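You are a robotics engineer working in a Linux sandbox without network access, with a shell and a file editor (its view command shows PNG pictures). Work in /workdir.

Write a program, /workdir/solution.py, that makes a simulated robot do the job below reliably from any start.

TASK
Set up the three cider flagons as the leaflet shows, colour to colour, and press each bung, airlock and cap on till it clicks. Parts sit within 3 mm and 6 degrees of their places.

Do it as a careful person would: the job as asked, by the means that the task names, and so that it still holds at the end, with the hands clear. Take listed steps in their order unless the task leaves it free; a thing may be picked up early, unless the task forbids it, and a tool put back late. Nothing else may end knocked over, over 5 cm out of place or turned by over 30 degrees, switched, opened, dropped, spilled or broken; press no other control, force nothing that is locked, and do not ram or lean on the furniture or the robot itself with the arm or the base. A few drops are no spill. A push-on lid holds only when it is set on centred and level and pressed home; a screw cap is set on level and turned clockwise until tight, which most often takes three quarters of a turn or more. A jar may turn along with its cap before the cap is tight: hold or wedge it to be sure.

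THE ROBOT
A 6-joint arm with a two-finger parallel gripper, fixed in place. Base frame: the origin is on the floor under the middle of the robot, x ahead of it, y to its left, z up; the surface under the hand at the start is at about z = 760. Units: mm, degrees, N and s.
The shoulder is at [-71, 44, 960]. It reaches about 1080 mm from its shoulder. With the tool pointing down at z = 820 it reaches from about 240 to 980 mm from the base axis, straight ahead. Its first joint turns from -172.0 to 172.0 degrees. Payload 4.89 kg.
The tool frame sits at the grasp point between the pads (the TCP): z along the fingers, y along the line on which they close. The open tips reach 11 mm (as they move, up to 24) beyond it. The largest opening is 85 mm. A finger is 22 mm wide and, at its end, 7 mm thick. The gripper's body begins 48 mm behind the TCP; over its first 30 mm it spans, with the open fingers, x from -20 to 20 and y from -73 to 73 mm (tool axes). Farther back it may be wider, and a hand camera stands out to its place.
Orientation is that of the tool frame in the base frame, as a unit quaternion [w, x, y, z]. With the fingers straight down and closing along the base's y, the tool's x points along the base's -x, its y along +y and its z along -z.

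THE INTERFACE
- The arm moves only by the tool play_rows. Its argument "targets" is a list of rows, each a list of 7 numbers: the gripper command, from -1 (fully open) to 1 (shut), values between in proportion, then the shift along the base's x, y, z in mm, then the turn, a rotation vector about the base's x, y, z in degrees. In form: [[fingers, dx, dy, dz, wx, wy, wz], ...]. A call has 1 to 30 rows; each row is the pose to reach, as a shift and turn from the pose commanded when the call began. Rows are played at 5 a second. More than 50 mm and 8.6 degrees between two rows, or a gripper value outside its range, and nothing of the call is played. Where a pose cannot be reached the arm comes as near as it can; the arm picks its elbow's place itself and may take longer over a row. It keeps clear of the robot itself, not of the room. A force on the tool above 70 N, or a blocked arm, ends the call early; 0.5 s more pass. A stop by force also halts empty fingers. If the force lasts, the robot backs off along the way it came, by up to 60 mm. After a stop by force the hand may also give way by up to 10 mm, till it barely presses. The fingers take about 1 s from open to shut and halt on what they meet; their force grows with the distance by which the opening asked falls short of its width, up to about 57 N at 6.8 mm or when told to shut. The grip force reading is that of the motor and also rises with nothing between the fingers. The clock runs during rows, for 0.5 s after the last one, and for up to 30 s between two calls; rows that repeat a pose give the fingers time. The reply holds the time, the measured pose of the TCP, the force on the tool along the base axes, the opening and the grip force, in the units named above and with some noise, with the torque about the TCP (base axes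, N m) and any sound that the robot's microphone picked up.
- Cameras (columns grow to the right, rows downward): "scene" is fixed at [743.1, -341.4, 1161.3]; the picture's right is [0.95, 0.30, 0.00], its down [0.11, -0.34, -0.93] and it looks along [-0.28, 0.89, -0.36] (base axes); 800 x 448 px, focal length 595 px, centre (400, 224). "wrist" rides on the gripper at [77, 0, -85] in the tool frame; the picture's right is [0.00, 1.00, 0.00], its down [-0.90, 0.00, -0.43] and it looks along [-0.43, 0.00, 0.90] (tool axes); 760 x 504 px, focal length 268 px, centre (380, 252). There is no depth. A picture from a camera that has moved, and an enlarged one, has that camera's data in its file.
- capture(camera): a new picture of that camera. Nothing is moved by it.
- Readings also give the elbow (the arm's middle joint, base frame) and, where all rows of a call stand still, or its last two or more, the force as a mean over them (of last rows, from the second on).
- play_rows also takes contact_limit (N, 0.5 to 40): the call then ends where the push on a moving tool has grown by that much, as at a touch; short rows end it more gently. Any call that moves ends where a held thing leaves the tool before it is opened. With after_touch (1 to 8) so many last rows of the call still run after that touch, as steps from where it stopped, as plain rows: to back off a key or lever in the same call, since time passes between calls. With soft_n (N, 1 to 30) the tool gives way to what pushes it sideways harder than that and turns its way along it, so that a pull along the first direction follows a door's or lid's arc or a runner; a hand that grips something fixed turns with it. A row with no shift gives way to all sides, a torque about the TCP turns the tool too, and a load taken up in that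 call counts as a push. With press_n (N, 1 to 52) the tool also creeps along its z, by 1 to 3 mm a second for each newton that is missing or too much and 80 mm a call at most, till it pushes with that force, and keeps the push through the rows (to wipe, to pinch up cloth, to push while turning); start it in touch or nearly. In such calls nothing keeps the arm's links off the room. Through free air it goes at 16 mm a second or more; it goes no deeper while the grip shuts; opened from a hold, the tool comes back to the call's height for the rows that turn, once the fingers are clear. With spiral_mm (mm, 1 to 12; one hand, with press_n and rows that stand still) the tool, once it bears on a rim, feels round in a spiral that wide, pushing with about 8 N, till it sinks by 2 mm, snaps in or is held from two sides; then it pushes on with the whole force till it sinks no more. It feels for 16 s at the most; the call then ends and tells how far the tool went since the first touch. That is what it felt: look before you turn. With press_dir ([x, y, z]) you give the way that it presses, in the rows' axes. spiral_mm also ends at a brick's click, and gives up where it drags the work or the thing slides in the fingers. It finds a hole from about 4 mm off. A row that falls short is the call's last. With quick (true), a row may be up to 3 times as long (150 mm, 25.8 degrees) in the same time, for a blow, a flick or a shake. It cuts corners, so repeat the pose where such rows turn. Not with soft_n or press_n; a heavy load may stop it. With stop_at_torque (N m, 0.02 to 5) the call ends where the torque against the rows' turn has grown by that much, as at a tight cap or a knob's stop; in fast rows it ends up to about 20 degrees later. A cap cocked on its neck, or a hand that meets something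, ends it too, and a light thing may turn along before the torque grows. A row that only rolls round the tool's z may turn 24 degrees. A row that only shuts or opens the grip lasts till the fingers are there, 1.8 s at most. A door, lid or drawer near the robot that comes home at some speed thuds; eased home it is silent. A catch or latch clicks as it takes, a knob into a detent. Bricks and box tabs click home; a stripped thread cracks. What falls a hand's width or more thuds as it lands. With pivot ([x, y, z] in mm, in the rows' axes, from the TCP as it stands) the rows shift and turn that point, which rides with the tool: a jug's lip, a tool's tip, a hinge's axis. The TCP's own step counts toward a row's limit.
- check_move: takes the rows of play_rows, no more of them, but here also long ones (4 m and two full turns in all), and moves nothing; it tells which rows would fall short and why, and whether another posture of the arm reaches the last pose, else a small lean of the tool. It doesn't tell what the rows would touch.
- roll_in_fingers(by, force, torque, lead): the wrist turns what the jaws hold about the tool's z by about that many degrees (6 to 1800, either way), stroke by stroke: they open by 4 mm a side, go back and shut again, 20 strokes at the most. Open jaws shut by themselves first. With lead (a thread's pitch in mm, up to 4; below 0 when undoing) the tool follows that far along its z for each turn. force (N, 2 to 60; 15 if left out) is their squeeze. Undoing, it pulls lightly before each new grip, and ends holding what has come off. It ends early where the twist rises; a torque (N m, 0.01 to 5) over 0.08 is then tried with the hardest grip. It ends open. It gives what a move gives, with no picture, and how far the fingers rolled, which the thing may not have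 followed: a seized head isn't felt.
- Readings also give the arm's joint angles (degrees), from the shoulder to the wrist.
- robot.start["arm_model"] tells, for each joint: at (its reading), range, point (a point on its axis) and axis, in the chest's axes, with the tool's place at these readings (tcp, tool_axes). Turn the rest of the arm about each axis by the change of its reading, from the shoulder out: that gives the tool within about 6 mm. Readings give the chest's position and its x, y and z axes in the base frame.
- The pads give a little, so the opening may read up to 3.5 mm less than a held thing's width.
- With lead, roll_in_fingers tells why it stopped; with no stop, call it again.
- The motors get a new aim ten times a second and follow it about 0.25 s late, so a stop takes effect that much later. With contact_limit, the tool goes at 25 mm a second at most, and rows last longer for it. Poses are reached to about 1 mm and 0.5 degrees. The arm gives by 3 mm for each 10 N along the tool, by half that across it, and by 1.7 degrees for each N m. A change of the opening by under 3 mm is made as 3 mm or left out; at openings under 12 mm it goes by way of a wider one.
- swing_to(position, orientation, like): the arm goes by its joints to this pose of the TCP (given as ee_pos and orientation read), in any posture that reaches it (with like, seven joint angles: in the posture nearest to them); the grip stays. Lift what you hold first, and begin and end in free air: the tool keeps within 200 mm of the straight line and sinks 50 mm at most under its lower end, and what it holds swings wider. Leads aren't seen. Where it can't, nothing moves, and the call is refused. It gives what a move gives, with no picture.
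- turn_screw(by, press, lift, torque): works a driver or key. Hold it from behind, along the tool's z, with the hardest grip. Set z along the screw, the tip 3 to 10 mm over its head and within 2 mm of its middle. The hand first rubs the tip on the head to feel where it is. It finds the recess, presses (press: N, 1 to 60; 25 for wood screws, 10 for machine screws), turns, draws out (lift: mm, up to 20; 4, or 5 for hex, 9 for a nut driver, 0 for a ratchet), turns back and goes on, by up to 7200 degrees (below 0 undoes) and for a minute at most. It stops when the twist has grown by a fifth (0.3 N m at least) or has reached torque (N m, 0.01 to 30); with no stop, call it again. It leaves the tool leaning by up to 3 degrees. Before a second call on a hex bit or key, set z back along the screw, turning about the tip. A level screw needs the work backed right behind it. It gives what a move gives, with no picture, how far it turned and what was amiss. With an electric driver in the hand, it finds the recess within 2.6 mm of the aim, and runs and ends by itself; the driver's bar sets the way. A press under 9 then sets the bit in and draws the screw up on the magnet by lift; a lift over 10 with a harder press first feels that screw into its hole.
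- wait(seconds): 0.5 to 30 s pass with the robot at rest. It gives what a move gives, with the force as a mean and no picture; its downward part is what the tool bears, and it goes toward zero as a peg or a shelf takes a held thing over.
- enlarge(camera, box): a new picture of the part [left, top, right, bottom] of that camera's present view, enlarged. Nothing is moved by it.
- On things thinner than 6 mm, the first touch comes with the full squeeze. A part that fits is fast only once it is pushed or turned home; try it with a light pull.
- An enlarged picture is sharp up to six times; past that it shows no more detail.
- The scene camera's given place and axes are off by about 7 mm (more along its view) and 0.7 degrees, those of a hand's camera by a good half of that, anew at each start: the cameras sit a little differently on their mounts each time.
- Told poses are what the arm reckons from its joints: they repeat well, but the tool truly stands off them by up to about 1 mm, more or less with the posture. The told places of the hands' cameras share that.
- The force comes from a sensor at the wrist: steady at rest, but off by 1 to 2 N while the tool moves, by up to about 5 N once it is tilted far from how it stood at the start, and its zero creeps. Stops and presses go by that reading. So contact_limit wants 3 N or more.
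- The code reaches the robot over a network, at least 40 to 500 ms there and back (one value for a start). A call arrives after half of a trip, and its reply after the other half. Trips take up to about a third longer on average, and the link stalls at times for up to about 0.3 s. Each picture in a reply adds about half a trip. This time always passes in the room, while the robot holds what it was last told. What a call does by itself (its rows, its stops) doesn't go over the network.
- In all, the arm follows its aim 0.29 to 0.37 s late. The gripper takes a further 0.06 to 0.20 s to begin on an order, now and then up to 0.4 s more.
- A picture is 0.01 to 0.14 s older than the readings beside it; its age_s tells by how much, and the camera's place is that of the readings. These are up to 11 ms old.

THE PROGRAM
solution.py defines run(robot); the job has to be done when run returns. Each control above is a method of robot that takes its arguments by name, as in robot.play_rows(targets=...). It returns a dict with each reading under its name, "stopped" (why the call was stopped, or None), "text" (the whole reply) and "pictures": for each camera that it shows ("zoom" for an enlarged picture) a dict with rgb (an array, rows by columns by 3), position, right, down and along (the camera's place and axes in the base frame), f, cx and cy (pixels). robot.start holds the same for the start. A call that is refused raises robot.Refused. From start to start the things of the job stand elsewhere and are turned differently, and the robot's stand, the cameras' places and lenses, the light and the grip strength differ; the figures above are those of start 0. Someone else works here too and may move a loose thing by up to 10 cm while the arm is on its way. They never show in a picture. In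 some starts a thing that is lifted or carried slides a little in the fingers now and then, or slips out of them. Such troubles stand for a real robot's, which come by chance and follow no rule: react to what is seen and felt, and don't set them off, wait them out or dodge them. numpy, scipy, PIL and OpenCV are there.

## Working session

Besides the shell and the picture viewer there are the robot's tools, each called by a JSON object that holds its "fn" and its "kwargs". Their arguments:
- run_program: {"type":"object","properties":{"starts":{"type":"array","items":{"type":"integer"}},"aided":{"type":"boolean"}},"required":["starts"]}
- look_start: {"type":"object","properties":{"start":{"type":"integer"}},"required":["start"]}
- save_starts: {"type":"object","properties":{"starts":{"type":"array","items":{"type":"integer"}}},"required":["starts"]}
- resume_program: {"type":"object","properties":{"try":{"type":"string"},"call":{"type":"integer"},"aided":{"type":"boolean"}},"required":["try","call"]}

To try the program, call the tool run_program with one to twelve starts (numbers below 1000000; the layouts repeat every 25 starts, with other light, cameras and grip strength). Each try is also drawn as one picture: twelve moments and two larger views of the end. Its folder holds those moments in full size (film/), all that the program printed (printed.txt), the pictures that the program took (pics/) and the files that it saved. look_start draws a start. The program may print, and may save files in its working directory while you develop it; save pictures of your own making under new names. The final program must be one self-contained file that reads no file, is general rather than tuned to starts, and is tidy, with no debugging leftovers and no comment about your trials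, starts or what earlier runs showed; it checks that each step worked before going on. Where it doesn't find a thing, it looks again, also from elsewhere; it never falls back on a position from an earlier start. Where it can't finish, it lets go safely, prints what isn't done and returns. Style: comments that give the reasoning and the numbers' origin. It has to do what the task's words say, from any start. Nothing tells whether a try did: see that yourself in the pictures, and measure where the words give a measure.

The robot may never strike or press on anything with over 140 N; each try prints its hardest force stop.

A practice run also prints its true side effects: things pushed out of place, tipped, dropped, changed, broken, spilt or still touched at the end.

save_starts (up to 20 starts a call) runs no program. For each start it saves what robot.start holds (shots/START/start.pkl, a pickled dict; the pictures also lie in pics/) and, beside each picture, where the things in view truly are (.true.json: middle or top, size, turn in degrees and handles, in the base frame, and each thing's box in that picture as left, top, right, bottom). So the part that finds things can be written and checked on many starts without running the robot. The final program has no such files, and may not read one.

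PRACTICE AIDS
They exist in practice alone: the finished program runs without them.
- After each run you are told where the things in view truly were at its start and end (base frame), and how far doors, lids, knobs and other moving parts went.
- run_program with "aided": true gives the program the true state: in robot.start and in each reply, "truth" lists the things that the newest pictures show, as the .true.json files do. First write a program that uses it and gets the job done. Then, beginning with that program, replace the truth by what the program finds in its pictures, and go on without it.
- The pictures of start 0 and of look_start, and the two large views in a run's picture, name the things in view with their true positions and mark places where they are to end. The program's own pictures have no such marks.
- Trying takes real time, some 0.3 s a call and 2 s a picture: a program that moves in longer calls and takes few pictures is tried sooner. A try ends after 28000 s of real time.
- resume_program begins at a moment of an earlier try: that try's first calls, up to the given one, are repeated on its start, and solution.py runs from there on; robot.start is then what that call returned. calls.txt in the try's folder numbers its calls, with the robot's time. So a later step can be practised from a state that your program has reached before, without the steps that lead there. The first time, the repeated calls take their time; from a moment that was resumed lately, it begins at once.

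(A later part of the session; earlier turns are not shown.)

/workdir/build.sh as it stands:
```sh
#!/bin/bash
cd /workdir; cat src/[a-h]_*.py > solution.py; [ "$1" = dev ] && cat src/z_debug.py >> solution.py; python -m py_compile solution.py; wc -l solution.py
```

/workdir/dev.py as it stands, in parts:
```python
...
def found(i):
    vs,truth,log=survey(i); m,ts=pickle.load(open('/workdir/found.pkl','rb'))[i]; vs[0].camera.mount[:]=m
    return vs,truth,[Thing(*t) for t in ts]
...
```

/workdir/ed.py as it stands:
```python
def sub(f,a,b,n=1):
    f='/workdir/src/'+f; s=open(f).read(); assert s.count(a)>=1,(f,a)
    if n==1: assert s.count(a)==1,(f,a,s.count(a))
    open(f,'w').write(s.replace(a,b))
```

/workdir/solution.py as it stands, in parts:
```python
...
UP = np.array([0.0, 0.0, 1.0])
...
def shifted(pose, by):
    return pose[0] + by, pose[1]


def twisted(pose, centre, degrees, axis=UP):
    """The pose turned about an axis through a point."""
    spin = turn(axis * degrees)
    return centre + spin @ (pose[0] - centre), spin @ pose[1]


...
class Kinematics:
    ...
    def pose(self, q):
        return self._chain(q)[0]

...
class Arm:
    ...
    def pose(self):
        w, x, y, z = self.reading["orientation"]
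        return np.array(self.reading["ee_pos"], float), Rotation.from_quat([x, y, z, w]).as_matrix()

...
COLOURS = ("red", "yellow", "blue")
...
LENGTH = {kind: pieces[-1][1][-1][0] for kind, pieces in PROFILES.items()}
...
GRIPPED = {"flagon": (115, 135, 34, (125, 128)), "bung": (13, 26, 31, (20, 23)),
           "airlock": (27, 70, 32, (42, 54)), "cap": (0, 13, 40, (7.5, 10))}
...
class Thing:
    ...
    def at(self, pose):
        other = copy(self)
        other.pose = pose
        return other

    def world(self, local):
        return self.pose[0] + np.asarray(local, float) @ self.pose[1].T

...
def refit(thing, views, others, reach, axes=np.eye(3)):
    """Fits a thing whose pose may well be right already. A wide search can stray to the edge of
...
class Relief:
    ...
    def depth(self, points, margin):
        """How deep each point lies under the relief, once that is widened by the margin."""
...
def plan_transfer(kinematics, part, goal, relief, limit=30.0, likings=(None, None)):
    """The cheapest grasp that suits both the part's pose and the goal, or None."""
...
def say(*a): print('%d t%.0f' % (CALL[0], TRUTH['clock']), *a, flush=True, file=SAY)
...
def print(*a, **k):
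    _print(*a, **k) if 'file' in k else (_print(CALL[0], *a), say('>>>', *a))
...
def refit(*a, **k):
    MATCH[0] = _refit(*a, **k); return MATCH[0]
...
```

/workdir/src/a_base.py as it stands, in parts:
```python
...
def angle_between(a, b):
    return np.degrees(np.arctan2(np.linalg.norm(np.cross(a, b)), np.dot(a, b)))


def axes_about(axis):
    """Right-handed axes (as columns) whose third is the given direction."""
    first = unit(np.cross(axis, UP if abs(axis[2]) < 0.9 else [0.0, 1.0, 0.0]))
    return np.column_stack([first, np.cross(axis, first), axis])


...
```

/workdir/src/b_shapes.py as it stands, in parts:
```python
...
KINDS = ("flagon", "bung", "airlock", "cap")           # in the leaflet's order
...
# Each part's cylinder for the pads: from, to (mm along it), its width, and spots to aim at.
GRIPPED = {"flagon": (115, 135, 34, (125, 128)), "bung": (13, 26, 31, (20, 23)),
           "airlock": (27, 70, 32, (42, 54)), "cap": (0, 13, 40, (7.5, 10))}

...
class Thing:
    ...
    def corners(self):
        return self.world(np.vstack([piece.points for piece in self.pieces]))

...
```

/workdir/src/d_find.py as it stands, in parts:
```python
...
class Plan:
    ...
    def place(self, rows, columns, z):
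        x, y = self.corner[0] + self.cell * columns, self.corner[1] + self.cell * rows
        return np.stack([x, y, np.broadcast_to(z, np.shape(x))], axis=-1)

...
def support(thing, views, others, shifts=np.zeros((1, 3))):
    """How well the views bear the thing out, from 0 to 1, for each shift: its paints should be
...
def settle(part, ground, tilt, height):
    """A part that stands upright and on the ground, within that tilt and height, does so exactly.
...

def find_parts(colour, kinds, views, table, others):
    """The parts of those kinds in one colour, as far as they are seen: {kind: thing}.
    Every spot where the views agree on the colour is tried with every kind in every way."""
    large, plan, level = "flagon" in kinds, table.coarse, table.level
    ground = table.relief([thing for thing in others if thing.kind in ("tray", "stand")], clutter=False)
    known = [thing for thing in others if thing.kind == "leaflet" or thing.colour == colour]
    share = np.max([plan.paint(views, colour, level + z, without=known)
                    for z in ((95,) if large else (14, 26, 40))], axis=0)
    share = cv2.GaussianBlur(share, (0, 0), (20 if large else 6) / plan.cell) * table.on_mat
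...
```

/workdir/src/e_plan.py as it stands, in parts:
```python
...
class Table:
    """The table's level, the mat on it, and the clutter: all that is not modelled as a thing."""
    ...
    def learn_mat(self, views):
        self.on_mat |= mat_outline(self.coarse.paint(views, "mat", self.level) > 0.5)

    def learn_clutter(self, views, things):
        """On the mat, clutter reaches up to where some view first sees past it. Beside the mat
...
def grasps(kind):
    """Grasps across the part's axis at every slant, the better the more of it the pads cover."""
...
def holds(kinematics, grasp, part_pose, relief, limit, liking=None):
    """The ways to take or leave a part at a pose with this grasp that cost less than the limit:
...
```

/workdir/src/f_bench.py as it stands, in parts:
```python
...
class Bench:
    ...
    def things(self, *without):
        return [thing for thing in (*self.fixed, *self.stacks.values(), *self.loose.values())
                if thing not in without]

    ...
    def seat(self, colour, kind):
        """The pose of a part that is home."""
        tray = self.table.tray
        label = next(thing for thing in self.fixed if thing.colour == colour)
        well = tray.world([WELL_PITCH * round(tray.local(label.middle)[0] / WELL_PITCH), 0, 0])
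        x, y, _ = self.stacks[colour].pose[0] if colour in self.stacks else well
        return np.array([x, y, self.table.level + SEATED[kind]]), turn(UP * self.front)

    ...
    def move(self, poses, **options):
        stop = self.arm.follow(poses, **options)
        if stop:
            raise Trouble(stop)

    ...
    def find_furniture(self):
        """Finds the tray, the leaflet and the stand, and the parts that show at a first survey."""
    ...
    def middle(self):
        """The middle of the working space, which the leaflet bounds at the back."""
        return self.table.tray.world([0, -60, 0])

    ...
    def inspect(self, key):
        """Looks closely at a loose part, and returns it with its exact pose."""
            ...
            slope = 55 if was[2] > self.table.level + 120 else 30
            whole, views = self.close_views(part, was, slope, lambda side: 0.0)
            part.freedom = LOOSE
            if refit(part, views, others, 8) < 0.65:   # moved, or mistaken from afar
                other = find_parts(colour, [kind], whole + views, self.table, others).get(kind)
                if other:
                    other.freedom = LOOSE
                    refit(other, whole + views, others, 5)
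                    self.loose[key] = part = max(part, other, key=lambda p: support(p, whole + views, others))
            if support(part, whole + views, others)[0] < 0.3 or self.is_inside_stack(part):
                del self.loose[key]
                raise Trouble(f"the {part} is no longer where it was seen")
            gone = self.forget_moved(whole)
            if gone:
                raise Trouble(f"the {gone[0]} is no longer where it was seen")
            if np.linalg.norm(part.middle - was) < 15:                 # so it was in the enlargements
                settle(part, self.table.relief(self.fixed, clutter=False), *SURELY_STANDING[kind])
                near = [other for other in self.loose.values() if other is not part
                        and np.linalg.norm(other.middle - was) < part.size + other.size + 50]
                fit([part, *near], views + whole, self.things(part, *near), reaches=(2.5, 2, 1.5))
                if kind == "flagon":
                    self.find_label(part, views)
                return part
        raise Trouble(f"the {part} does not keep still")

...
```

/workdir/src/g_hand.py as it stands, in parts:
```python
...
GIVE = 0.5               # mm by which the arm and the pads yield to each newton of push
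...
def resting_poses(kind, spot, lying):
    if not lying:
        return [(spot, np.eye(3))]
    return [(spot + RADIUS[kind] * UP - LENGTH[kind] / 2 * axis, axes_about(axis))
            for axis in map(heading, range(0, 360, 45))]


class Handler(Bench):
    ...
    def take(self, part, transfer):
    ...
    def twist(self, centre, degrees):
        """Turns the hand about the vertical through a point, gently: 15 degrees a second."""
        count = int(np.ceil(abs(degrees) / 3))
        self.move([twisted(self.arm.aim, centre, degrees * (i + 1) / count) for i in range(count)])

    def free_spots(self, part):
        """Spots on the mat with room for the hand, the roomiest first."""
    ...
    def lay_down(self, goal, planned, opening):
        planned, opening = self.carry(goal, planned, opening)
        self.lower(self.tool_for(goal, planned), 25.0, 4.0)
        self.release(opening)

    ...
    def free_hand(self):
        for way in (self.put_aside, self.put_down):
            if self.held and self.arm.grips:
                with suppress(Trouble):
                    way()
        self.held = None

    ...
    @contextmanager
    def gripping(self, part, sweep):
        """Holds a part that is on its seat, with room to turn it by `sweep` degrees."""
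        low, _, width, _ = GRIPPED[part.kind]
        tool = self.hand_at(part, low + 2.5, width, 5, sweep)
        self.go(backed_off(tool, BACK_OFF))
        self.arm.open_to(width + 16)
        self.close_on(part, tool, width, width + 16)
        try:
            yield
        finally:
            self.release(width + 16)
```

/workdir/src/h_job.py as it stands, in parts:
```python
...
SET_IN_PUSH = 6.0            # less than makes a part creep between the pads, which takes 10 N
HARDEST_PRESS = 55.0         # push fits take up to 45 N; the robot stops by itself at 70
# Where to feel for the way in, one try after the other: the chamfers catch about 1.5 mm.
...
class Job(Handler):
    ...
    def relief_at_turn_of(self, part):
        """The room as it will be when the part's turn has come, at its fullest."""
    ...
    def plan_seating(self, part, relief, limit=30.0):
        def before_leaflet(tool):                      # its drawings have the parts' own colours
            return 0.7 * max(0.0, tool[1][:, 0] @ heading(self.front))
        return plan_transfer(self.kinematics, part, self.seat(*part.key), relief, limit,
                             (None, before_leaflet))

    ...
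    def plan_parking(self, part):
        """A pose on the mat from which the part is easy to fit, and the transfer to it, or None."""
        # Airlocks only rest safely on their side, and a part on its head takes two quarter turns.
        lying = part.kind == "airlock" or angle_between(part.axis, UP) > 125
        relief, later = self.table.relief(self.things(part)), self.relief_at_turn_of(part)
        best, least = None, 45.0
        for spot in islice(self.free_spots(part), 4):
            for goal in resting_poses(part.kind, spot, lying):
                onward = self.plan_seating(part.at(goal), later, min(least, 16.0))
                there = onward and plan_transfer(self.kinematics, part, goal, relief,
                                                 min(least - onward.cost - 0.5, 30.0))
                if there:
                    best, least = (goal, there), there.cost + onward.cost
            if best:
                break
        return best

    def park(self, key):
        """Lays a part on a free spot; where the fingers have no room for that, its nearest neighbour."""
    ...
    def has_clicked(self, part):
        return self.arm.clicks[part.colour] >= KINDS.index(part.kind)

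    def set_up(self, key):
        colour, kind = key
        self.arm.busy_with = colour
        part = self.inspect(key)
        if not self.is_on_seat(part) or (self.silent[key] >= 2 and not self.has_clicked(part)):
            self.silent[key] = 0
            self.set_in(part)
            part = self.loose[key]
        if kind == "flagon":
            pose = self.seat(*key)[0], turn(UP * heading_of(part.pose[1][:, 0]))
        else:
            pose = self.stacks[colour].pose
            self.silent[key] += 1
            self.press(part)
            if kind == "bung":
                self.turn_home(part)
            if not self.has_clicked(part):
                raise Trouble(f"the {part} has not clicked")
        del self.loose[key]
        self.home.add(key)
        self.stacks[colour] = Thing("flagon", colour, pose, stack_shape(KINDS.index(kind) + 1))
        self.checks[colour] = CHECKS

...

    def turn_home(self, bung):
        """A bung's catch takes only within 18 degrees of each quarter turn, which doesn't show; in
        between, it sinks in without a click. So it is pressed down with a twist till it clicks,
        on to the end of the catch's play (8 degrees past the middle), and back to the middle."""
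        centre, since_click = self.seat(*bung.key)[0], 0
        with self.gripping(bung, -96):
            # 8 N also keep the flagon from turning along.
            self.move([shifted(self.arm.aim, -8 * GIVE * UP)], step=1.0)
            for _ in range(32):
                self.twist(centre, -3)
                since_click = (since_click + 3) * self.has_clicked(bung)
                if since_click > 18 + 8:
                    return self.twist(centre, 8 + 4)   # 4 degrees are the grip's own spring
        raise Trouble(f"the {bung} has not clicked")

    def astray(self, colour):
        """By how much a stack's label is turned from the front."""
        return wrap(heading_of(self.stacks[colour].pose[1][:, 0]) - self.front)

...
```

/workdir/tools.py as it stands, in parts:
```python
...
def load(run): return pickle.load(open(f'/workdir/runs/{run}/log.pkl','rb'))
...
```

```bash
cd /workdir && cat > /tmp/e3.py <<'EOF'
from ed import sub
import re
s=open('/workdir/src/h_job.py').read()
a=s.index('    def turn_home(self, bung):'); b=s.index('    def astray(self')
s=s[:a]+'''    def turn_home(self, bung):
        """A bung's catch takes only within 18 degrees of each quarter turn, which doesn't show; in
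        between, it sinks in without a click. So it is pressed down with a twist till it clicks,
        on to the end of the catch's play (8 degrees to each side), and back to the middle."""
        centre, to_middle = self.seat(*bung.key)[0], 8
        if not self.has_clicked(bung):
            with self.gripping(bung, -75, SCREWING_PUSH):
                for _ in range(25):
                    if not self.has_clicked(bung):
                        self.twist(centre, -3)
            to_middle = 18
        # Rubber winds up by some 5 degrees before the flagon follows; a new grip lets that out.
        for angle in (-to_middle - 8 - 5, 8) if self.has_clicked(bung) else ():
            with self.gripping(bung, angle, SCREWING_PUSH):
                self.twist(centre, angle)

'''+s[b:]
open('/workdir/src/h_job.py','w').write(s)
sub('h_job.py','''HARDEST_PRESS = 55.0 ''','''SCREWING_PUSH = 9.5          # as much as that allows: it keeps a flagon from turning with its bung
HARDEST_PRESS = 55.0 ''')
sub('g_hand.py','''    def gripping(self, part, sweep):
        """Holds a part that is on its seat, with room to turn it by `sweep` degrees."""''','''    def gripping(self, part, sweep, push=0.0):
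        """Holds a part down on its seat, with room to turn it by `sweep` degrees."""''')
sub('g_hand.py','''        try:
            yield
''','''        try:
            self.move([shifted(self.arm.aim, -push * GIVE * UP)], step=1.0)
            yield
''')
sub('d_find.py','''def find_parts(colour''','''def turned_over(part):
    """The part the other way up, with the cylinder for the pads in the same place."""
    pivot = part.world(UP * np.mean(GRIPPED[part.kind][:2]))
    return part.at(twisted(part.pose, pivot, 180, part.pose[1][:, 0]))


def right_way_up(part, views, others, ground):
    """Seen from above, a bung on its head has nearly the outline of one that stands on its plug.
    What tells them apart is which of the two rests on the ground."""
    def worth(guess):
        ends = guess.world(np.outer([0, LENGTH[part.kind]], UP))
        return support(guess, views, others)[0] - min(0.02 * abs(ground.depth(ends, 0).max()), 0.3)

    if part.kind != "bung":
        return part
    other = turned_over(part)
    refit(other, views, others, 3)
    return max(part, other, key=worth)


def find_parts(colour''')
sub('f_bench.py','''                    self.loose[key] = part = max(part, other, key=lambda p: support(p, whole + views, others))
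''','''                    part = max(part, other, key=lambda p: support(p, whole + views, others))
            self.loose[key] = part = right_way_up(part, views, others, ground)
''')
sub('f_bench.py','''        colour, kind = key
        for _ in range(3):
''','''        colour, kind = key
        ground = self.table.relief(self.fixed, clutter=False)
        for _ in range(3):
''')
sub('f_bench.py','''settle(part, self.table.relief(self.fixed, clutter=False), *SURELY''','''settle(part, ground, *SURELY''')
EOF
python /tmp/e3.py; ./build.sh dev
cat > old/x_flip.py <<'EOF'

# experiment: turn each cap over
def work(self):
    JOB.append(self); self.find_furniture()
    for colour in COLOURS:
        key = colour, 'cap'
        try:
            self.loose[key] = turned_over(self.inspect(key))
            self.park(key)
            part = self.inspect(key)
            relief = self.table.relief(self.things(part))
            for spot in islice(self.free_spots(part), 4):
                tr = plan_transfer(self.kinematics, part, (spot, np.eye(3)), relief)
                if tr: break
            self.take(part, tr); self.lay_down((spot, np.eye(3)), tr.leave, tr.leave_opening)
            self.inspect(key); say('INV'); self.inspect(key)
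        except Trouble as t:
            print('trouble', t); self.free_hand()
Job.work = work
EOF
cat old/x_flip.py >> solution.py; awk '$1>=505 && $1<=545' runs/028_start4/say.txt | cut -c1-170
```

```text
2228 solution.py
505 t962   hand at yellow airlock 70 lean 0
510 t976   sunk to 0.5 F [-0.7 -0.1  1.5] gap 21.6 
515 t983    ! ['heard: snap']  F [-3.8, -0.9, 20.4]
515 t983   pushed to -0.9 F [-3.8 -0.9 20.4] gap 22.1
517 t987   sunk to -1.0 F [-0.2  0.3  1.2] gap 21.6 
518 t988   pressed yellow airlock clicked
525 t1000   label 1.00 yellow err [-0.5 -0.3  1.1] tilt 0/0 label -1 bungrel -2
525 t1000   stack yellow astray -0.6 err [-0.5 -0.3  1.1] tilt 0/0 label -1 bungrel -2 [-0.6 -1.5  6. ]
531 t1010 inspect blue airlock at [ 185.1 -261.4   16. ] err [-0.9  0.7  0.6] tilt 90/90 m0.91 free
531 t1010   take cost 7.9 lean 15/75 open 50/50
540 t1027   held gap 30.4/29N m0.52 moved [21.9 -0.3 -8.8] [-0.1 41.6 -0.1] err [-23.8  -7.2   2.8] tilt 48/90
540 t1027 >>> Trying again: the blue airlock has slid too far in the fingers
540 t1027 PUT ASIDE blue airlock
540 t1027 PUT DOWN blue airlock
545 t1050   sunk to 30.5 F [-0.6 -0.5  1.4] gap 30.4 stack [108.4  -0.5] err [-0.9  0.1  1.1]
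```

{"fn": "run_program", "kwargs": {"starts": [3,6,19,22], "aided": true}}

```text
start 3: the program ran to its end; ended at 189 s after 67 calls; force stops 0; side effects: none; picture: runs/029_start3/film.png
truly, at the start (base frame, mm): stoneware flagon middle [502.0, 720.0, 807.0], turned -4.0 degrees; stoneware flagon middle [594.0, 844.0, 807.0], turned -130.0 degrees; stoneware flagon middle [324.0, 557.0, 807.0], turned -1.0 degrees; bung middle [745.0, 295.0, 753.0], turned -57.0 degrees; airlock middle [592.0, 376.0, 756.0], turned -177.0 degrees; dust cap middle [689.0, 340.0, 746.0], turned -11.0 degrees; bung middle [400.0, 473.0, 753.0], turned -47.0 degrees; airlock middle [451.0, 489.0, 756.0], turned -151.0 degrees; dust cap middle [894.0, 309.0, 746.0], turned -173.0 degrees; bung middle [782.0, 552.0, 753.0], turned 7.0 degrees; airlock middle [613.0, 417.0, 756.0], turned -142.0 degrees; dust cap middle [680.0, 206.0, 746.0], turned -178.0 degrees; apple middle [105.0, 630.0, 792.0], turned 130.0 degrees; apple middle [169.0, 694.0, 791.0], turned -145.0 degrees; quince middle [258.0, 774.0, 801.0], turned 44.0 degrees
truly, at the end (base frame, mm): stoneware flagon middle [502.0, 720.0, 807.0], turned -4.0 degrees; stoneware flagon middle [594.0, 844.0, 807.0], turned -130.0 degrees; stoneware flagon middle [324.0, 557.0, 807.0], turned -1.0 degrees; bung middle [499.0, 385.0, 753.0], turned 123.0 degrees; airlock middle [592.0, 376.0, 756.0], turned -177.0 degrees; dust cap middle [689.0, 340.0, 746.0], turned -11.0 degrees; bung middle [400.0, 473.0, 753.0], turned -47.0 degrees; airlock middle [451.0, 489.0, 756.0], turned -151.0 degrees; dust cap middle [894.0, 309.0, 746.0], turned -173.0 degrees; bung middle [782.0, 552.0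, 753.0], turned 7.0 degrees; airlock middle [613.0, 417.0, 756.0], turned -142.0 degrees; dust cap middle [680.0, 206.0, 746.0], turned -178.0 degrees; airlock stand middle [815.0, 413.0, 755.0], turned -45.0 degrees; cheese mould middle [841.0, 231.0, 771.0], turned -45.0 degrees; cheese mould middle [884.0, 139.0, 771.0], turned -45.0 degrees; curd middle [964.0, 247.0, 769.0], turned -45.0 degrees
67 Traceback (most recent call last):
  File "solution.py", line 2225, in run
    try: _run(Spy(robot))
         ~~~~^^^^^^^^^^^^
  File "solution.py", line 2141, in run
    job.work()
    ~~~~~~~~^^
  File "solution.py", line 2243, in work
    self.take(part, tr); self.lay_down((spot, np.eye(3)), tr.leave, tr.leave_opening)
    ~~~~~~~~~^^^^^^^^^^
  File "solution.py", line 2189, in g
    if before: before(self, *a)
               ~~~~~~^^^^^^^^^^
  File "solution.py", line 2205, in <lambda>
    hook('take', before=lambda j, p, t: say('  take cost %.1f lean %.0f/%.0f open %d/%d' % (t.cost, angle_between(t.take[1][:, 2], -UP), angle_between(t.leave[1][:, 2], -UP), t.take_opening, t.leave_opening)))
                                                                                            ^^^^^^
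AttributeError: 'NoneType' object has no attribute 'cost'

67 end t 189 cpu 57

start 6: the program ran to its end; ended at 192 s after 68 calls; force stops 0; side effects: none; picture: runs/029_start6/film.png
truly, at the start (base frame, mm): stoneware flagon middle [475.0, 668.0, 807.0], turned 94.0 degrees; stoneware flagon middle [644.0, 816.0, 807.0], turned 80.0 degrees; stoneware flagon middle [329.0, 485.0, 807.0], turned 92.0 degrees; bung middle [712.0, 588.0, 753.0], turned -12.0 degrees; airlock middle [857.0, 273.0, 756.0], turned 52.0 degrees; dust cap middle [549.0, 331.0, 746.0], turned -26.0 degrees; bung middle [584.0, 227.0, 753.0], turned -55.0 degrees; airlock middle [631.0, 492.0, 763.0], turned -64.0 degrees; dust cap middle [678.0, 276.0, 746.0], turned -130.0 degrees; bung middle [467.0, 417.0, 753.0], turned 56.0 degrees; airlock middle [837.0, 446.0, 756.0], turned 35.0 degrees; dust cap middle [675.0, 127.0, 746.0], turned 79.0 degrees; cheese mould middle [841.0, 160.0, 771.0], turned -45.0 degrees; airlock stand middle [815.0, 342.0, 755.0], turned -45.0 degrees; cheese mould middle [884.0, 68.0, 771.0], turned -45.0 degrees; curd middle [964.0, 176.0, 769.0], turned -45.0 degrees
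truly, at the end (base frame, mm): stoneware flagon middle [475.0, 668.0, 807.0], turned 94.0 degrees; stoneware flagon middle [644.0, 816.0, 807.0], turned 80.0 degrees; stoneware flagon middle [329.0, 485.0, 807.0], turned 92.0 degrees; bung middle [712.0, 588.0, 753.0], turned -12.0 degrees; airlock middle [857.0, 273.0, 756.0], turned 52.0 degrees; dust cap middle [549.0, 331.0, 746.0], turned -26.0 degrees; bung middle [453.0, 316.0, 753.0], turned 155.0 degrees; airlock middle [631.0, 492.0, 763.0], turned -64.0 degrees; dust cap middle [678.0, 276.0, 746.0], turned -130.0 degrees; bung middle [467.0, 417.0, 753.0], turned 56.0 degrees; airlock middle [837.0, 446.0, 756.0], turned 35.0 degrees; dust cap middle [675.0, 127.0, 746.0], turned 79.0 degrees; airlock stand middle [815.0, 342.0, 755.0], turned -45.0 degrees; cheese mould middle [841.0, 160.0, 771.0], turned -45.0 degrees; cheese mould middle [884.0, 68.0, 771.0], turned -45.0 degrees
68 Traceback (most recent call last):
  File "solution.py", line 2225, in run
    try: _run(Spy(robot))
         ~~~~^^^^^^^^^^^^
  File "solution.py", line 2141, in run
    job.work()
    ~~~~~~~~^^
  File "solution.py", line 2243, in work
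    self.take(part, tr); self.lay_down((spot, np.eye(3)), tr.leave, tr.leave_opening)
    ~~~~~~~~~^^^^^^^^^^
  File "solution.py", line 2189, in g
    if before: before(self, *a)
               ~~~~~~^^^^^^^^^^
  File "solution.py", line 2205, in <lambda>
    hook('take', before=lambda j, p, t: say('  take cost %.1f lean %.0f/%.0f open %d/%d' % (t.cost, angle_between(t.take[1][:, 2], -UP), angle_between(t.leave[1][:, 2], -UP), t.take_opening, t.leave_opening)))
                                                                                            ^^^^^^
AttributeError: 'NoneType' object has no attribute 'cost'

68 end t 191 cpu 53

start 19: the program ran to its end; ended at 183 s after 68 calls; force stops 0; side effects: none; picture: runs/029_start19/film.png
truly, at the start (base frame, mm): stoneware flagon middle [406.0, 389.0, 807.0], turned 160.0 degrees; stoneware flagon middle [524.0, 847.0, 807.0], turned 72.0 degrees; stoneware flagon middle [288.0, 561.0, 807.0], turned -112.0 degrees; bung middle [350.0, 466.0, 753.0], turned -166.0 degrees; airlock middle [651.0, 622.0, 756.0], turned -40.0 degrees; dust cap middle [507.0, 287.0, 746.0], turned 51.0 degrees; bung middle [410.0, 750.0, 753.0], turned 100.0 degrees; airlock middle [854.0, 349.0, 756.0], turned 59.0 degrees; dust cap middle [600.0, 282.0, 746.0], turned -54.0 degrees; bung middle [603.0, 688.0, 753.0], turned 103.0 degrees; airlock middle [714.0, 568.0, 756.0], turned -50.0 degrees; dust cap middle [479.0, 472.0, 746.0], turned -131.0 degrees; apple middle [98.0, 694.0, 791.0], turned -145.0 degrees; quince middle [187.0, 774.0, 801.0], turned 44.0 degrees
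truly, at the end (base frame, mm): stoneware flagon middle [406.0, 389.0, 807.0], turned 160.0 degrees; stoneware flagon middle [524.0, 847.0, 807.0], turned 72.0 degrees; stoneware flagon middle [288.0, 561.0, 807.0], turned -112.0 degrees; bung middle [350.0, 466.0, 753.0], turned -166.0 degrees; airlock middle [651.0, 622.0, 756.0], turned -40.0 degrees; dust cap middle [507.0, 287.0, 746.0], turned 51.0 degrees; bung middle [410.0, 750.0, 753.0], turned 100.0 degrees; airlock middle [854.0, 349.0, 756.0], turned 59.0 degrees; dust cap middle [571.0, 211.0, 746.0], turned 141.0 degrees; bung middle [603.0, 688.0, 753.0], turned 103.0 degrees; airlock middle [714.0, 568.0, 756.0], turned -50.0 degrees; dust cap middle [479.0, 472.0, 746.0], turned -131.0 degrees; cheese mould middle [771.0, 231.0, 771.0], turned -45.0 degrees; airlock stand middle [744.0, 413.0, 755.0], turned -45.0 degrees; cheese mould middle [813.0, 139.0, 771.0], turned -45.0 degrees; curd middle [893.0, 247.0, 769.0], turned -45.0 degrees
68 Traceback (most recent call last):
  File "solution.py", line 2225, in run
    try: _run(Spy(robot))
         ~~~~^^^^^^^^^^^^
  File "solution.py", line 2141, in run
    job.work()
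    ~~~~~~~~^^
  File "solution.py", line 2243, in work
    self.take(part, tr); self.lay_down((spot, np.eye(3)), tr.leave, tr.leave_opening)
    ~~~~~~~~~^^^^^^^^^^
  File "solution.py", line 2189, in g
    if before: before(self, *a)
               ~~~~~~^^^^^^^^^^
  File "solution.py", line 2205, in <lambda>
    hook('take', before=lambda j, p, t: say('  take cost %.1f lean %.0f/%.0f open %d/%d' % (t.cost, angle_between(t.take[1][:, 2], -UP), angle_between(t.leave[1][:, 2], -UP), t.take_opening, t.leave_opening)))
                                                                                            ^^^^^^
AttributeError: 'NoneType' object has no attribute 'cost'

68 end t 183 cpu 52

start 22: the program ran to its end; ended at 208 s after 68 calls; force stops 0; side effects: none; picture: runs/029_start22/film.png
truly, at the start (base frame, mm): stoneware flagon middle [433.0, 672.0, 807.0], turned -38.0 degrees; stoneware flagon middle [547.0, 818.0, 807.0], turned 78.0 degrees; stoneware flagon middle [323.0, 526.0, 807.0], turned -16.0 degrees; bung middle [715.0, 620.0, 753.0], turned -68.0 degrees; airlock middle [704.0, 320.0, 756.0], turned -30.0 degrees; dust cap middle [541.0, 488.0, 746.0], turned -70.0 degrees; bung middle [488.0, 424.0, 753.0], turned 99.0 degrees; airlock middle [899.0, 350.0, 756.0], turned -113.0 degrees; dust cap middle [584.0, 316.0, 746.0], turned -73.0 degrees; bung middle [591.0, 420.0, 753.0], turned -75.0 degrees; airlock middle [749.0, 201.0, 756.0], turned -71.0 degrees; dust cap middle [460.0, 539.0, 746.0], turned 78.0 degrees; apple middle [105.0, 630.0, 792.0], turned 130.0 degrees; apple middle [169.0, 694.0, 791.0], turned -145.0 degrees; apple middle [41.0, 567.0, 793.0], turned -153.0 degrees; quince middle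 [258.0, 774.0, 801.0], turned 44.0 degrees
truly, at the end (base frame, mm): stoneware flagon middle [433.0, 672.0, 807.0], turned -38.0 degrees; stoneware flagon middle [547.0, 818.0, 807.0], turned 78.0 degrees; stoneware flagon middle [323.0, 526.0, 807.0], turned -16.0 degrees; bung middle [715.0, 620.0, 753.0], turned -68.0 degrees; airlock middle [704.0, 320.0, 756.0], turned -30.0 degrees; dust cap middle [541.0, 488.0, 746.0], turned -70.0 degrees; bung middle [495.0, 401.0, 753.0], turned 22.0 degrees; airlock middle [899.0, 350.0, 756.0], turned -113.0 degrees; dust cap middle [584.0, 316.0, 746.0], turned -73.0 degrees; bung middle [591.0, 420.0, 753.0], turned -75.0 degrees; airlock middle [749.0, 201.0, 756.0], turned -71.0 degrees; dust cap middle [460.0, 539.0, 746.0], turned 78.0 degrees; apple middle [169.0, 694.0, 791.0], turned -145.0 degrees; airlock stand middle [815.0, 413.0, 755.0], turned -45.0 degrees; apple middle [105.0, 630.0, 792.0], turned 130.0 degrees; apple middle [41.0, 567.0, 793.0], turned -153.0 degrees
68 Traceback (most recent call last):
  File "solution.py", line 2225, in run
    try: _run(Spy(robot))
         ~~~~^^^^^^^^^^^^
  File "solution.py", line 2141, in run
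    job.work()
    ~~~~~~~~^^
  File "solution.py", line 2243, in work
    self.take(part, tr); self.lay_down((spot, np.eye(3)), tr.leave, tr.leave_opening)
    ~~~~~~~~~^^^^^^^^^^
  File "solution.py", line 2189, in g
    if before: before(self, *a)
               ~~~~~~^^^^^^^^^^
  File "solution.py", line 2205, in <lambda>
    hook('take', before=lambda j, p, t: say('  take cost %.1f lean %.0f/%.0f open %d/%d' % (t.cost, angle_between(t.take[1][:, 2], -UP), angle_between(t.leave[1][:, 2], -UP), t.take_opening, t.leave_opening)))
                                                                                            ^^^^^^
AttributeError: 'NoneType' object has no attribute 'cost'

68 end t 207 cpu 55
```

```bash
cd /workdir && cat > t16.py <<'EOF'
from dev import *
import dev
for n in (3,6,19):
  vs,truth,things=found(n); st=pickle.load(open(f'shots/{n}/start.pkl','rb'))
  class R: start=st
  j=Job(R())
  j.fixed=[t for t in things if t.kind not in KINDS]; j.table=Table(j.fixed[0]); j.table.learn_mat(vs); j.table.learn_clutter(vs,things)
  j.loose={t.key:t for t in things if t.kind in KINDS}
  L=lambda t:(round(t.cost,1),round(angle_between(t.take[1][:,2],-UP)),round(angle_between(t.leave[1][:,2],-UP)))
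  for kind in ('cap','bung'):
    for c in COLOURS:
      p=j.loose[c,kind]; q=turned_over(p); q=q.at(shifted(q.pose,UP*(j.table.level-q.corners[:,2].min()))); j.loose[c,kind]=q
      t0=time.time(); plan=j.plan_parking(q); d=j.plan_seating(q,j.relief_at_turn_of(q))
      print(n,c,kind,'direct',d and L(d),plan and (L(plan[1]),L(j.plan_seating(q.at(plan[0]),j.relief_at_turn_of(q)))),'%.0fs'%(time.time()-t0)); j.loose[c,kind]=p
EOF
python - <<'EOF'
from ed import sub
sub('b_shapes.py','''(125, 128)), "bung": (13, 26, 31, (20, 23)),
           "airlock": (27, 70, 32, (42, 54)), "cap": (0, 13, 40, (7.5, 10))}''','''(125, 128)), "bung": (13, 26, 31, (16, 20, 23)),
           "airlock": (27, 70, 32, (42, 54)), "cap": (0, 13, 40, (3, 5.5, 7.5, 10))}''')
EOF
python t16.py
```

```text
Still running in the background as job /tmp/bash_jobs.1000/529ae1d97923 (pid 7839).
```

```bash
sleep 200; cat /tmp/bash_jobs.1000/529ae1d97923/stdout /tmp/bash_jobs.1000/529ae1d97923/stderr
```

```text
3 red cap direct None ((np.float64(15.3), 45, 45), (np.float64(7.6), 30, 60)) 21s
3 yellow cap direct None ((np.float64(15.4), 45, 45), (np.float64(7.6), 30, 60)) 25s
3 blue cap direct None ((np.float64(15.8), 60, 30), (np.float64(7.1), 45, 45)) 17s
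3 red bung direct None None 62s
3 yellow bung direct None None 57s
3 blue bung direct None None 46s
6 red cap direct None ((np.float64(9.8), 30, 60), (np.float64(7.6), 30, 60)) 16s
6 yellow cap direct None ((np.float64(10.5), 30, 60), (np.float64(7.2), 45, 45)) 16s
6 blue cap direct None ((np.float64(10.5), 30, 60), (np.float64(7.0), 45, 45)) 15s
6 red bung direct None None 60s
6 yellow bung direct None None 59s
6 blue bung direct None None 57s
19 red cap direct None ((np.float64(9.8), 30, 60), (np.float64(7.0), 45, 45)) 16s
19 yellow cap direct None ((np.float64(9.8), 30, 60), (np.float64(8.4), 30, 60)) 18s
19 blue cap direct None ((np.float64(9.8), 30, 60), (np.float64(7.0), 45, 45)) 17s
19 red bung direct None None 62s
19 yellow bung direct None None 58s
19 blue bung direct None None 53s
```

```bash
cd /workdir && cat > /tmp/e4.py <<'EOF'
from ed import sub
sub('h_job.py','''        lying = part.kind == "airlock" or angle_between(part.axis, UP) > 125
''','''        overturned = part.kind != "airlock" and angle_between(part.axis, UP) > 125
''')
sub('h_job.py','''            for goal in resting_poses(part.kind, spot, lying):
                onward = self.plan_seating(part.at(goal), later, min(least, 16.0))
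''','''            for goal in resting_poses(part.kind, spot, overturned or part.kind == "airlock"):
                onward = (plan_transfer(self.kinematics, part.at(goal), (spot, np.eye(3)), relief, 20.0)
                          if overturned else self.plan_seating(part.at(goal), later, min(least, 16.0)))
''')
EOF
python /tmp/e4.py; sed -i 's/for n in (3,6,19)/for n in (3,)/; s/,L(j.plan_seating(q.at(plan\[0\]),j.relief_at_turn_of(q))))/,(lambda t:t and L(t))(j.plan_seating(q.at(plan[0]),j.relief_at_turn_of(q))))/' t16.py; timeout 500 python t16.py
```

```text
3 red cap direct None ((np.float64(15.3), 45, 45), (np.float64(7.6), 30, 60)) 35s
3 yellow cap direct None ((np.float64(15.4), 45, 45), (np.float64(7.6), 30, 60)) 35s
3 blue cap direct None ((np.float64(15.8), 60, 30), (np.float64(7.1), 45, 45)) 31s
3 red bung direct None None 52s
3 yellow bung direct None None 51s
3 blue bung direct None None 38s
```

```bash
cd /workdir && cat > t17.py <<'EOF'
from dev import *
import dev
n=3
vs,truth,things=found(n); st=pickle.load(open(f'shots/{n}/start.pkl','rb'))
class R: start=st
j=Job(R())
j.fixed=[t for t in things if t.kind not in KINDS]; j.table=Table(j.fixed[0]); j.table.learn_mat(vs); j.table.learn_clutter(vs,things)
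j.loose={t.key:t for t in things if t.kind in KINDS}
p=j.loose['red','bung']; rel=j.table.relief(j.things(p)); spot=next(j.free_spots(p)); print(spot, len(grasps('bung')),len(grasps('cap')))
poses=dict(up=(spot,np.eye(3)),inv=(spot+26*UP,axes_about(-UP)),ly=resting_poses('bung',spot,True)[0])
from collections import defaultdict
for g in grasps('bung'):
    sl=round(np.degrees(np.arctan2(-g.poses[0][1][0,2],-g.poses[0][1][2,2])))
    if not 30<=abs(sl)<=150 or abs(sl)==90: continue
    r={k:min([v[0] for v in holds(j.kinematics,g,ps,rel,30).values()],default=0) for k,ps in poses.items()}
    if r['up'] or r['inv']: print(sl,g.poses[0][0],'%.1f'%g.cost,{k:round(float(v),1) for k,v in r.items()})
EOF
timeout 500 python t17.py | head -70
```

```text
[496.77 382.05 738.84] 696 984
-150 [-4.05  0.   -3.02] 3.6 {'up': 0.0, 'inv': 0.9, 'ly': 0.0}
-45 [-9.9   0.   34.38] 1.8 {'up': 2.0, 'inv': 0.0, 'ly': 10.0}
-45 [-14.14   0.    30.14] 0.9 {'up': 2.0, 'inv': 0.0, 'ly': 2.0}
-45 [-8.84  0.   33.32] 1.6 {'up': 2.0, 'inv': 0.0, 'ly': 0.0}
-45 [-13.08   0.    29.08] 0.7 {'up': 2.0, 'inv': 0.0, 'ly': 2.0}
-45 [-6.72  0.   31.2 ] 1.3 {'up': 2.0, 'inv': 0.0, 'ly': 0.0}
-45 [-10.96   0.    26.96] 0.4 {'up': 2.8, 'inv': 0.0, 'ly': 2.8}
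-45 [-3.89  0.   28.37] 0.9 {'up': 2.0, 'inv': 0.0, 'ly': 0.0}
-45 [-9.9   0.   38.38] 3.0 {'up': 2.0, 'inv': 0.0, 'ly': 10.0}
-45 [-14.14   0.    34.14] 2.1 {'up': 2.0, 'inv': 0.0, 'ly': 2.0}
-45 [-18.38   0.    29.9 ] 3.8 {'up': 2.0, 'inv': 0.0, 'ly': 2.0}
-45 [-8.84  0.   37.32] 2.8 {'up': 2.0, 'inv': 0.0, 'ly': 0.0}
-45 [-13.08   0.    33.08] 1.1 {'up': 2.0, 'inv': 0.0, 'ly': 2.0}
-45 [-17.32   0.    28.84] 2.8 {'up': 2.0, 'inv': 0.0, 'ly': 2.0}
-45 [-6.72  0.   35.2 ] 2.5 {'up': 2.0, 'inv': 0.0, 'ly': 0.0}
-45 [-10.96   0.    30.96] 0.4 {'up': 2.0, 'inv': 0.0, 'ly': 2.8}
-45 [-15.2    0.    26.72] 2.1 {'up': 2.8, 'inv': 0.0, 'ly': 2.0}
-45 [-3.89  0.   32.37] 2.1 {'up': 2.0, 'inv': 0.0, 'ly': 0.0}
-45 [-8.13  0.   28.13] 0.0 {'up': 2.0, 'inv': 0.0, 'ly': 0.0}
-45 [-13.08   0.    36.08] 2.3 {'up': 2.0, 'inv': 0.0, 'ly': 2.0}
-45 [-17.32   0.    31.84] 3.2 {'up': 2.0, 'inv': 0.0, 'ly': 2.0}
-45 [-10.96   0.    33.96] 0.4 {'up': 2.0, 'inv': 0.0, 'ly': 2.8}
-45 [-15.2    0.    29.72] 1.3 {'up': 2.0, 'inv': 0.0, 'ly': 2.0}
-45 [-8.13  0.   31.13] 0.0 {'up': 2.0, 'inv': 0.0, 'ly': 0.0}
-45 [-12.37   0.    26.89] 0.9 {'up': 2.8, 'inv': 0.0, 'ly': 2.8}
-30 [-4.8   0.   36.32] 1.8 {'up': 0.9, 'inv': 0.0, 'ly': 0.0}
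-30 [-10.     0.    33.32] 0.9 {'up': 0.9, 'inv': 0.0, 'ly': 17.6}
-30 [-15.2    0.    30.32] 3.4 {'up': 0.9, 'inv': 0.0, 'ly': 17.6}
-30 [-4.05  0.   35.02] 1.6 {'up': 0.9, 'inv': 0.0, 'ly': 0.0}
-30 [-9.25  0.   32.02] 0.7 {'up': 0.9, 'inv': 0.0, 'ly': 0.0}
-30 [-14.45   0.    29.02] 3.2 {'up': 0.9, 'inv': 0.0, 'ly': 17.6}
-30 [-2.55  0.   32.42] 1.3 {'up': 0.9, 'inv': 0.0, 'ly': 0.0}
-30 [-7.75  0.   29.42] 0.4 {'up': 0.9, 'inv': 0.0, 'ly': 0.0}
-30 [-0.55  0.   28.96] 0.9 {'up': 0.9, 'inv': 0.0, 'ly': 0.0}
-30 [-4.8   0.   40.32] 3.4 {'up': 0.9, 'inv': 0.0, 'ly': 0.0}
-30 [-10.     0.    37.32] 2.5 {'up': 0.9, 'inv': 0.0, 'ly': 17.6}
-30 [-15.2    0.    34.32] 3.4 {'up': 0.9, 'inv': 0.0, 'ly': 11.6}
-30 [-4.05  0.   39.02] 2.4 {'up': 0.9, 'inv': 0.0, 'ly': 0.0}
-30 [-9.25  0.   36.02] 1.5 {'up': 0.9, 'inv': 0.0, 'ly': 17.6}
-30 [-14.45   0.    33.02] 2.4 {'up': 0.9, 'inv': 0.0, 'ly': 11.6}
-30 [-2.55  0.   36.42] 1.7 {'up': 0.9, 'inv': 0.0, 'ly': 0.0}
-30 [-7.75  0.   33.42] 0.4 {'up': 0.9, 'inv': 0.0, 'ly': 0.0}
-30 [-12.95   0.    30.42] 1.3 {'up': 0.9, 'inv': 0.0, 'ly': 17.6}
-30 [-0.55  0.   32.96] 1.3 {'up': 0.9, 'inv': 0.0, 'ly': 0.0}
-30 [-5.75  0.   29.96] 0.0 {'up': 0.9, 'inv': 0.0, 'ly': 0.0}
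-30 [-10.95   0.    26.96] 0.9 {'up': 8.9, 'inv': 0.0, 'ly': 0.0}
-30 [-4.05  0.   42.02] 3.6 {'up': 0.9, 'inv': 0.0, 'ly': 0.0}
-30 [-9.25  0.   39.02] 2.7 {'up': 0.9, 'inv': 0.0, 'ly': 17.6}
-30 [-14.45   0.    36.02] 3.6 {'up': 0.9, 'inv': 0.0, 'ly': 11.6}
-30 [-2.55  0.   39.42] 2.9 {'up': 0.9, 'inv': 0.0, 'ly': 0.0}
-30 [-7.75  0.   36.42] 1.2 {'up': 0.9, 'inv': 0.0, 'ly': 17.6}
-30 [-12.95   0.    33.42] 2.1 {'up': 0.9, 'inv': 0.0, 'ly': 17.6}
-30 [-0.55  0.   35.96] 2.5 {'up': 0.9, 'inv': 0.0, 'ly': 0.0}
-30 [-5.75  0.   32.96] 0.0 {'up': 0.9, 'inv': 0.0, 'ly': 0.0}
-30 [-10.95   0.    29.96] 0.9 {'up': 0.9, 'inv': 0.0, 'ly': 0.0}
30 [15.2   0.   30.32] 4.3 {'up': 0.9, 'inv': 0.0, 'ly': 0.0}
30 [10.    0.   33.32] 1.9 {'up': 0.9, 'inv': 0.0, 'ly': 0.0}
30 [ 4.8   0.   36.32] 2.8 {'up': 0.9, 'inv': 0.0, 'ly': 0.0}
30 [14.45  0.   29.02] 4.2 {'up': 0.9, 'inv': 0.0, 'ly': 0.0}
30 [ 9.25  0.   32.02] 1.7 {'up': 0.9, 'inv': 0.0, 'ly': 0.0}
30 [ 4.05  0.   35.02] 2.6 {'up': 0.9, 'inv': 0.0, 'ly': 0.0}
30 [ 7.75  0.   29.42] 1.4 {'up': 0.9, 'inv': 0.0, 'ly': 0.0}
30 [ 2.55  0.   32.42] 2.3 {'up': 0.9, 'inv': 0.0, 'ly': 0.0}
30 [ 0.55  0.   28.96] 1.9 {'up': 0.9, 'inv': 0.0, 'ly': 0.0}
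30 [15.2   0.   34.32] 4.3 {'up': 0.9, 'inv': 0.0, 'ly': 0.0}
30 [10.    0.   37.32] 3.5 {'up': 0.9, 'inv': 0.0, 'ly': 0.0}
30 [ 4.8   0.   40.32] 4.3 {'up': 0.9, 'inv': 0.0, 'ly': 0.0}
30 [14.45  0.   33.02] 3.4 {'up': 0.9, 'inv': 0.0, 'ly': 0.0}
30 [ 9.25  0.   36.02] 2.5 {'up': 0.9, 'inv': 0.0, 'ly': 0.0}Exception ignored on flushing sys.stdout:
BrokenPipeError: [Errno 32] Broken pipe
```

```bash
cd /workdir; wc -l src/*; cat build.sh; ls runs | tail -30
```

```text
   269 src/a_base.py
   166 src/b_shapes.py
   266 src/c_see.py
   309 src/d_find.py
   305 src/e_plan.py
   289 src/f_bench.py
   235 src/g_hand.py
   307 src/h_job.py
    83 src/z_debug.py
  2229 total
#!/bin/bash
cd /workdir; cat src/[a-h]_*.py > solution.py; [ "$1" = dev ] && cat src/z_debug.py >> solution.py; python -m py_compile solution.py; wc -l solution.py
020_start3
021_start3
022_start3
023_start3
024_start3
025_start3
026_start1
026_start13
026_start2
026_start8
027_start0
027_start2
027_start3
027_start4
027_start5
027_start6
027_start7
027_start9
028_start10
028_start11
028_start12
028_start14
028_start15
028_start16
028_start3
028_start4
029_start19
029_start22
029_start3
029_start6
```

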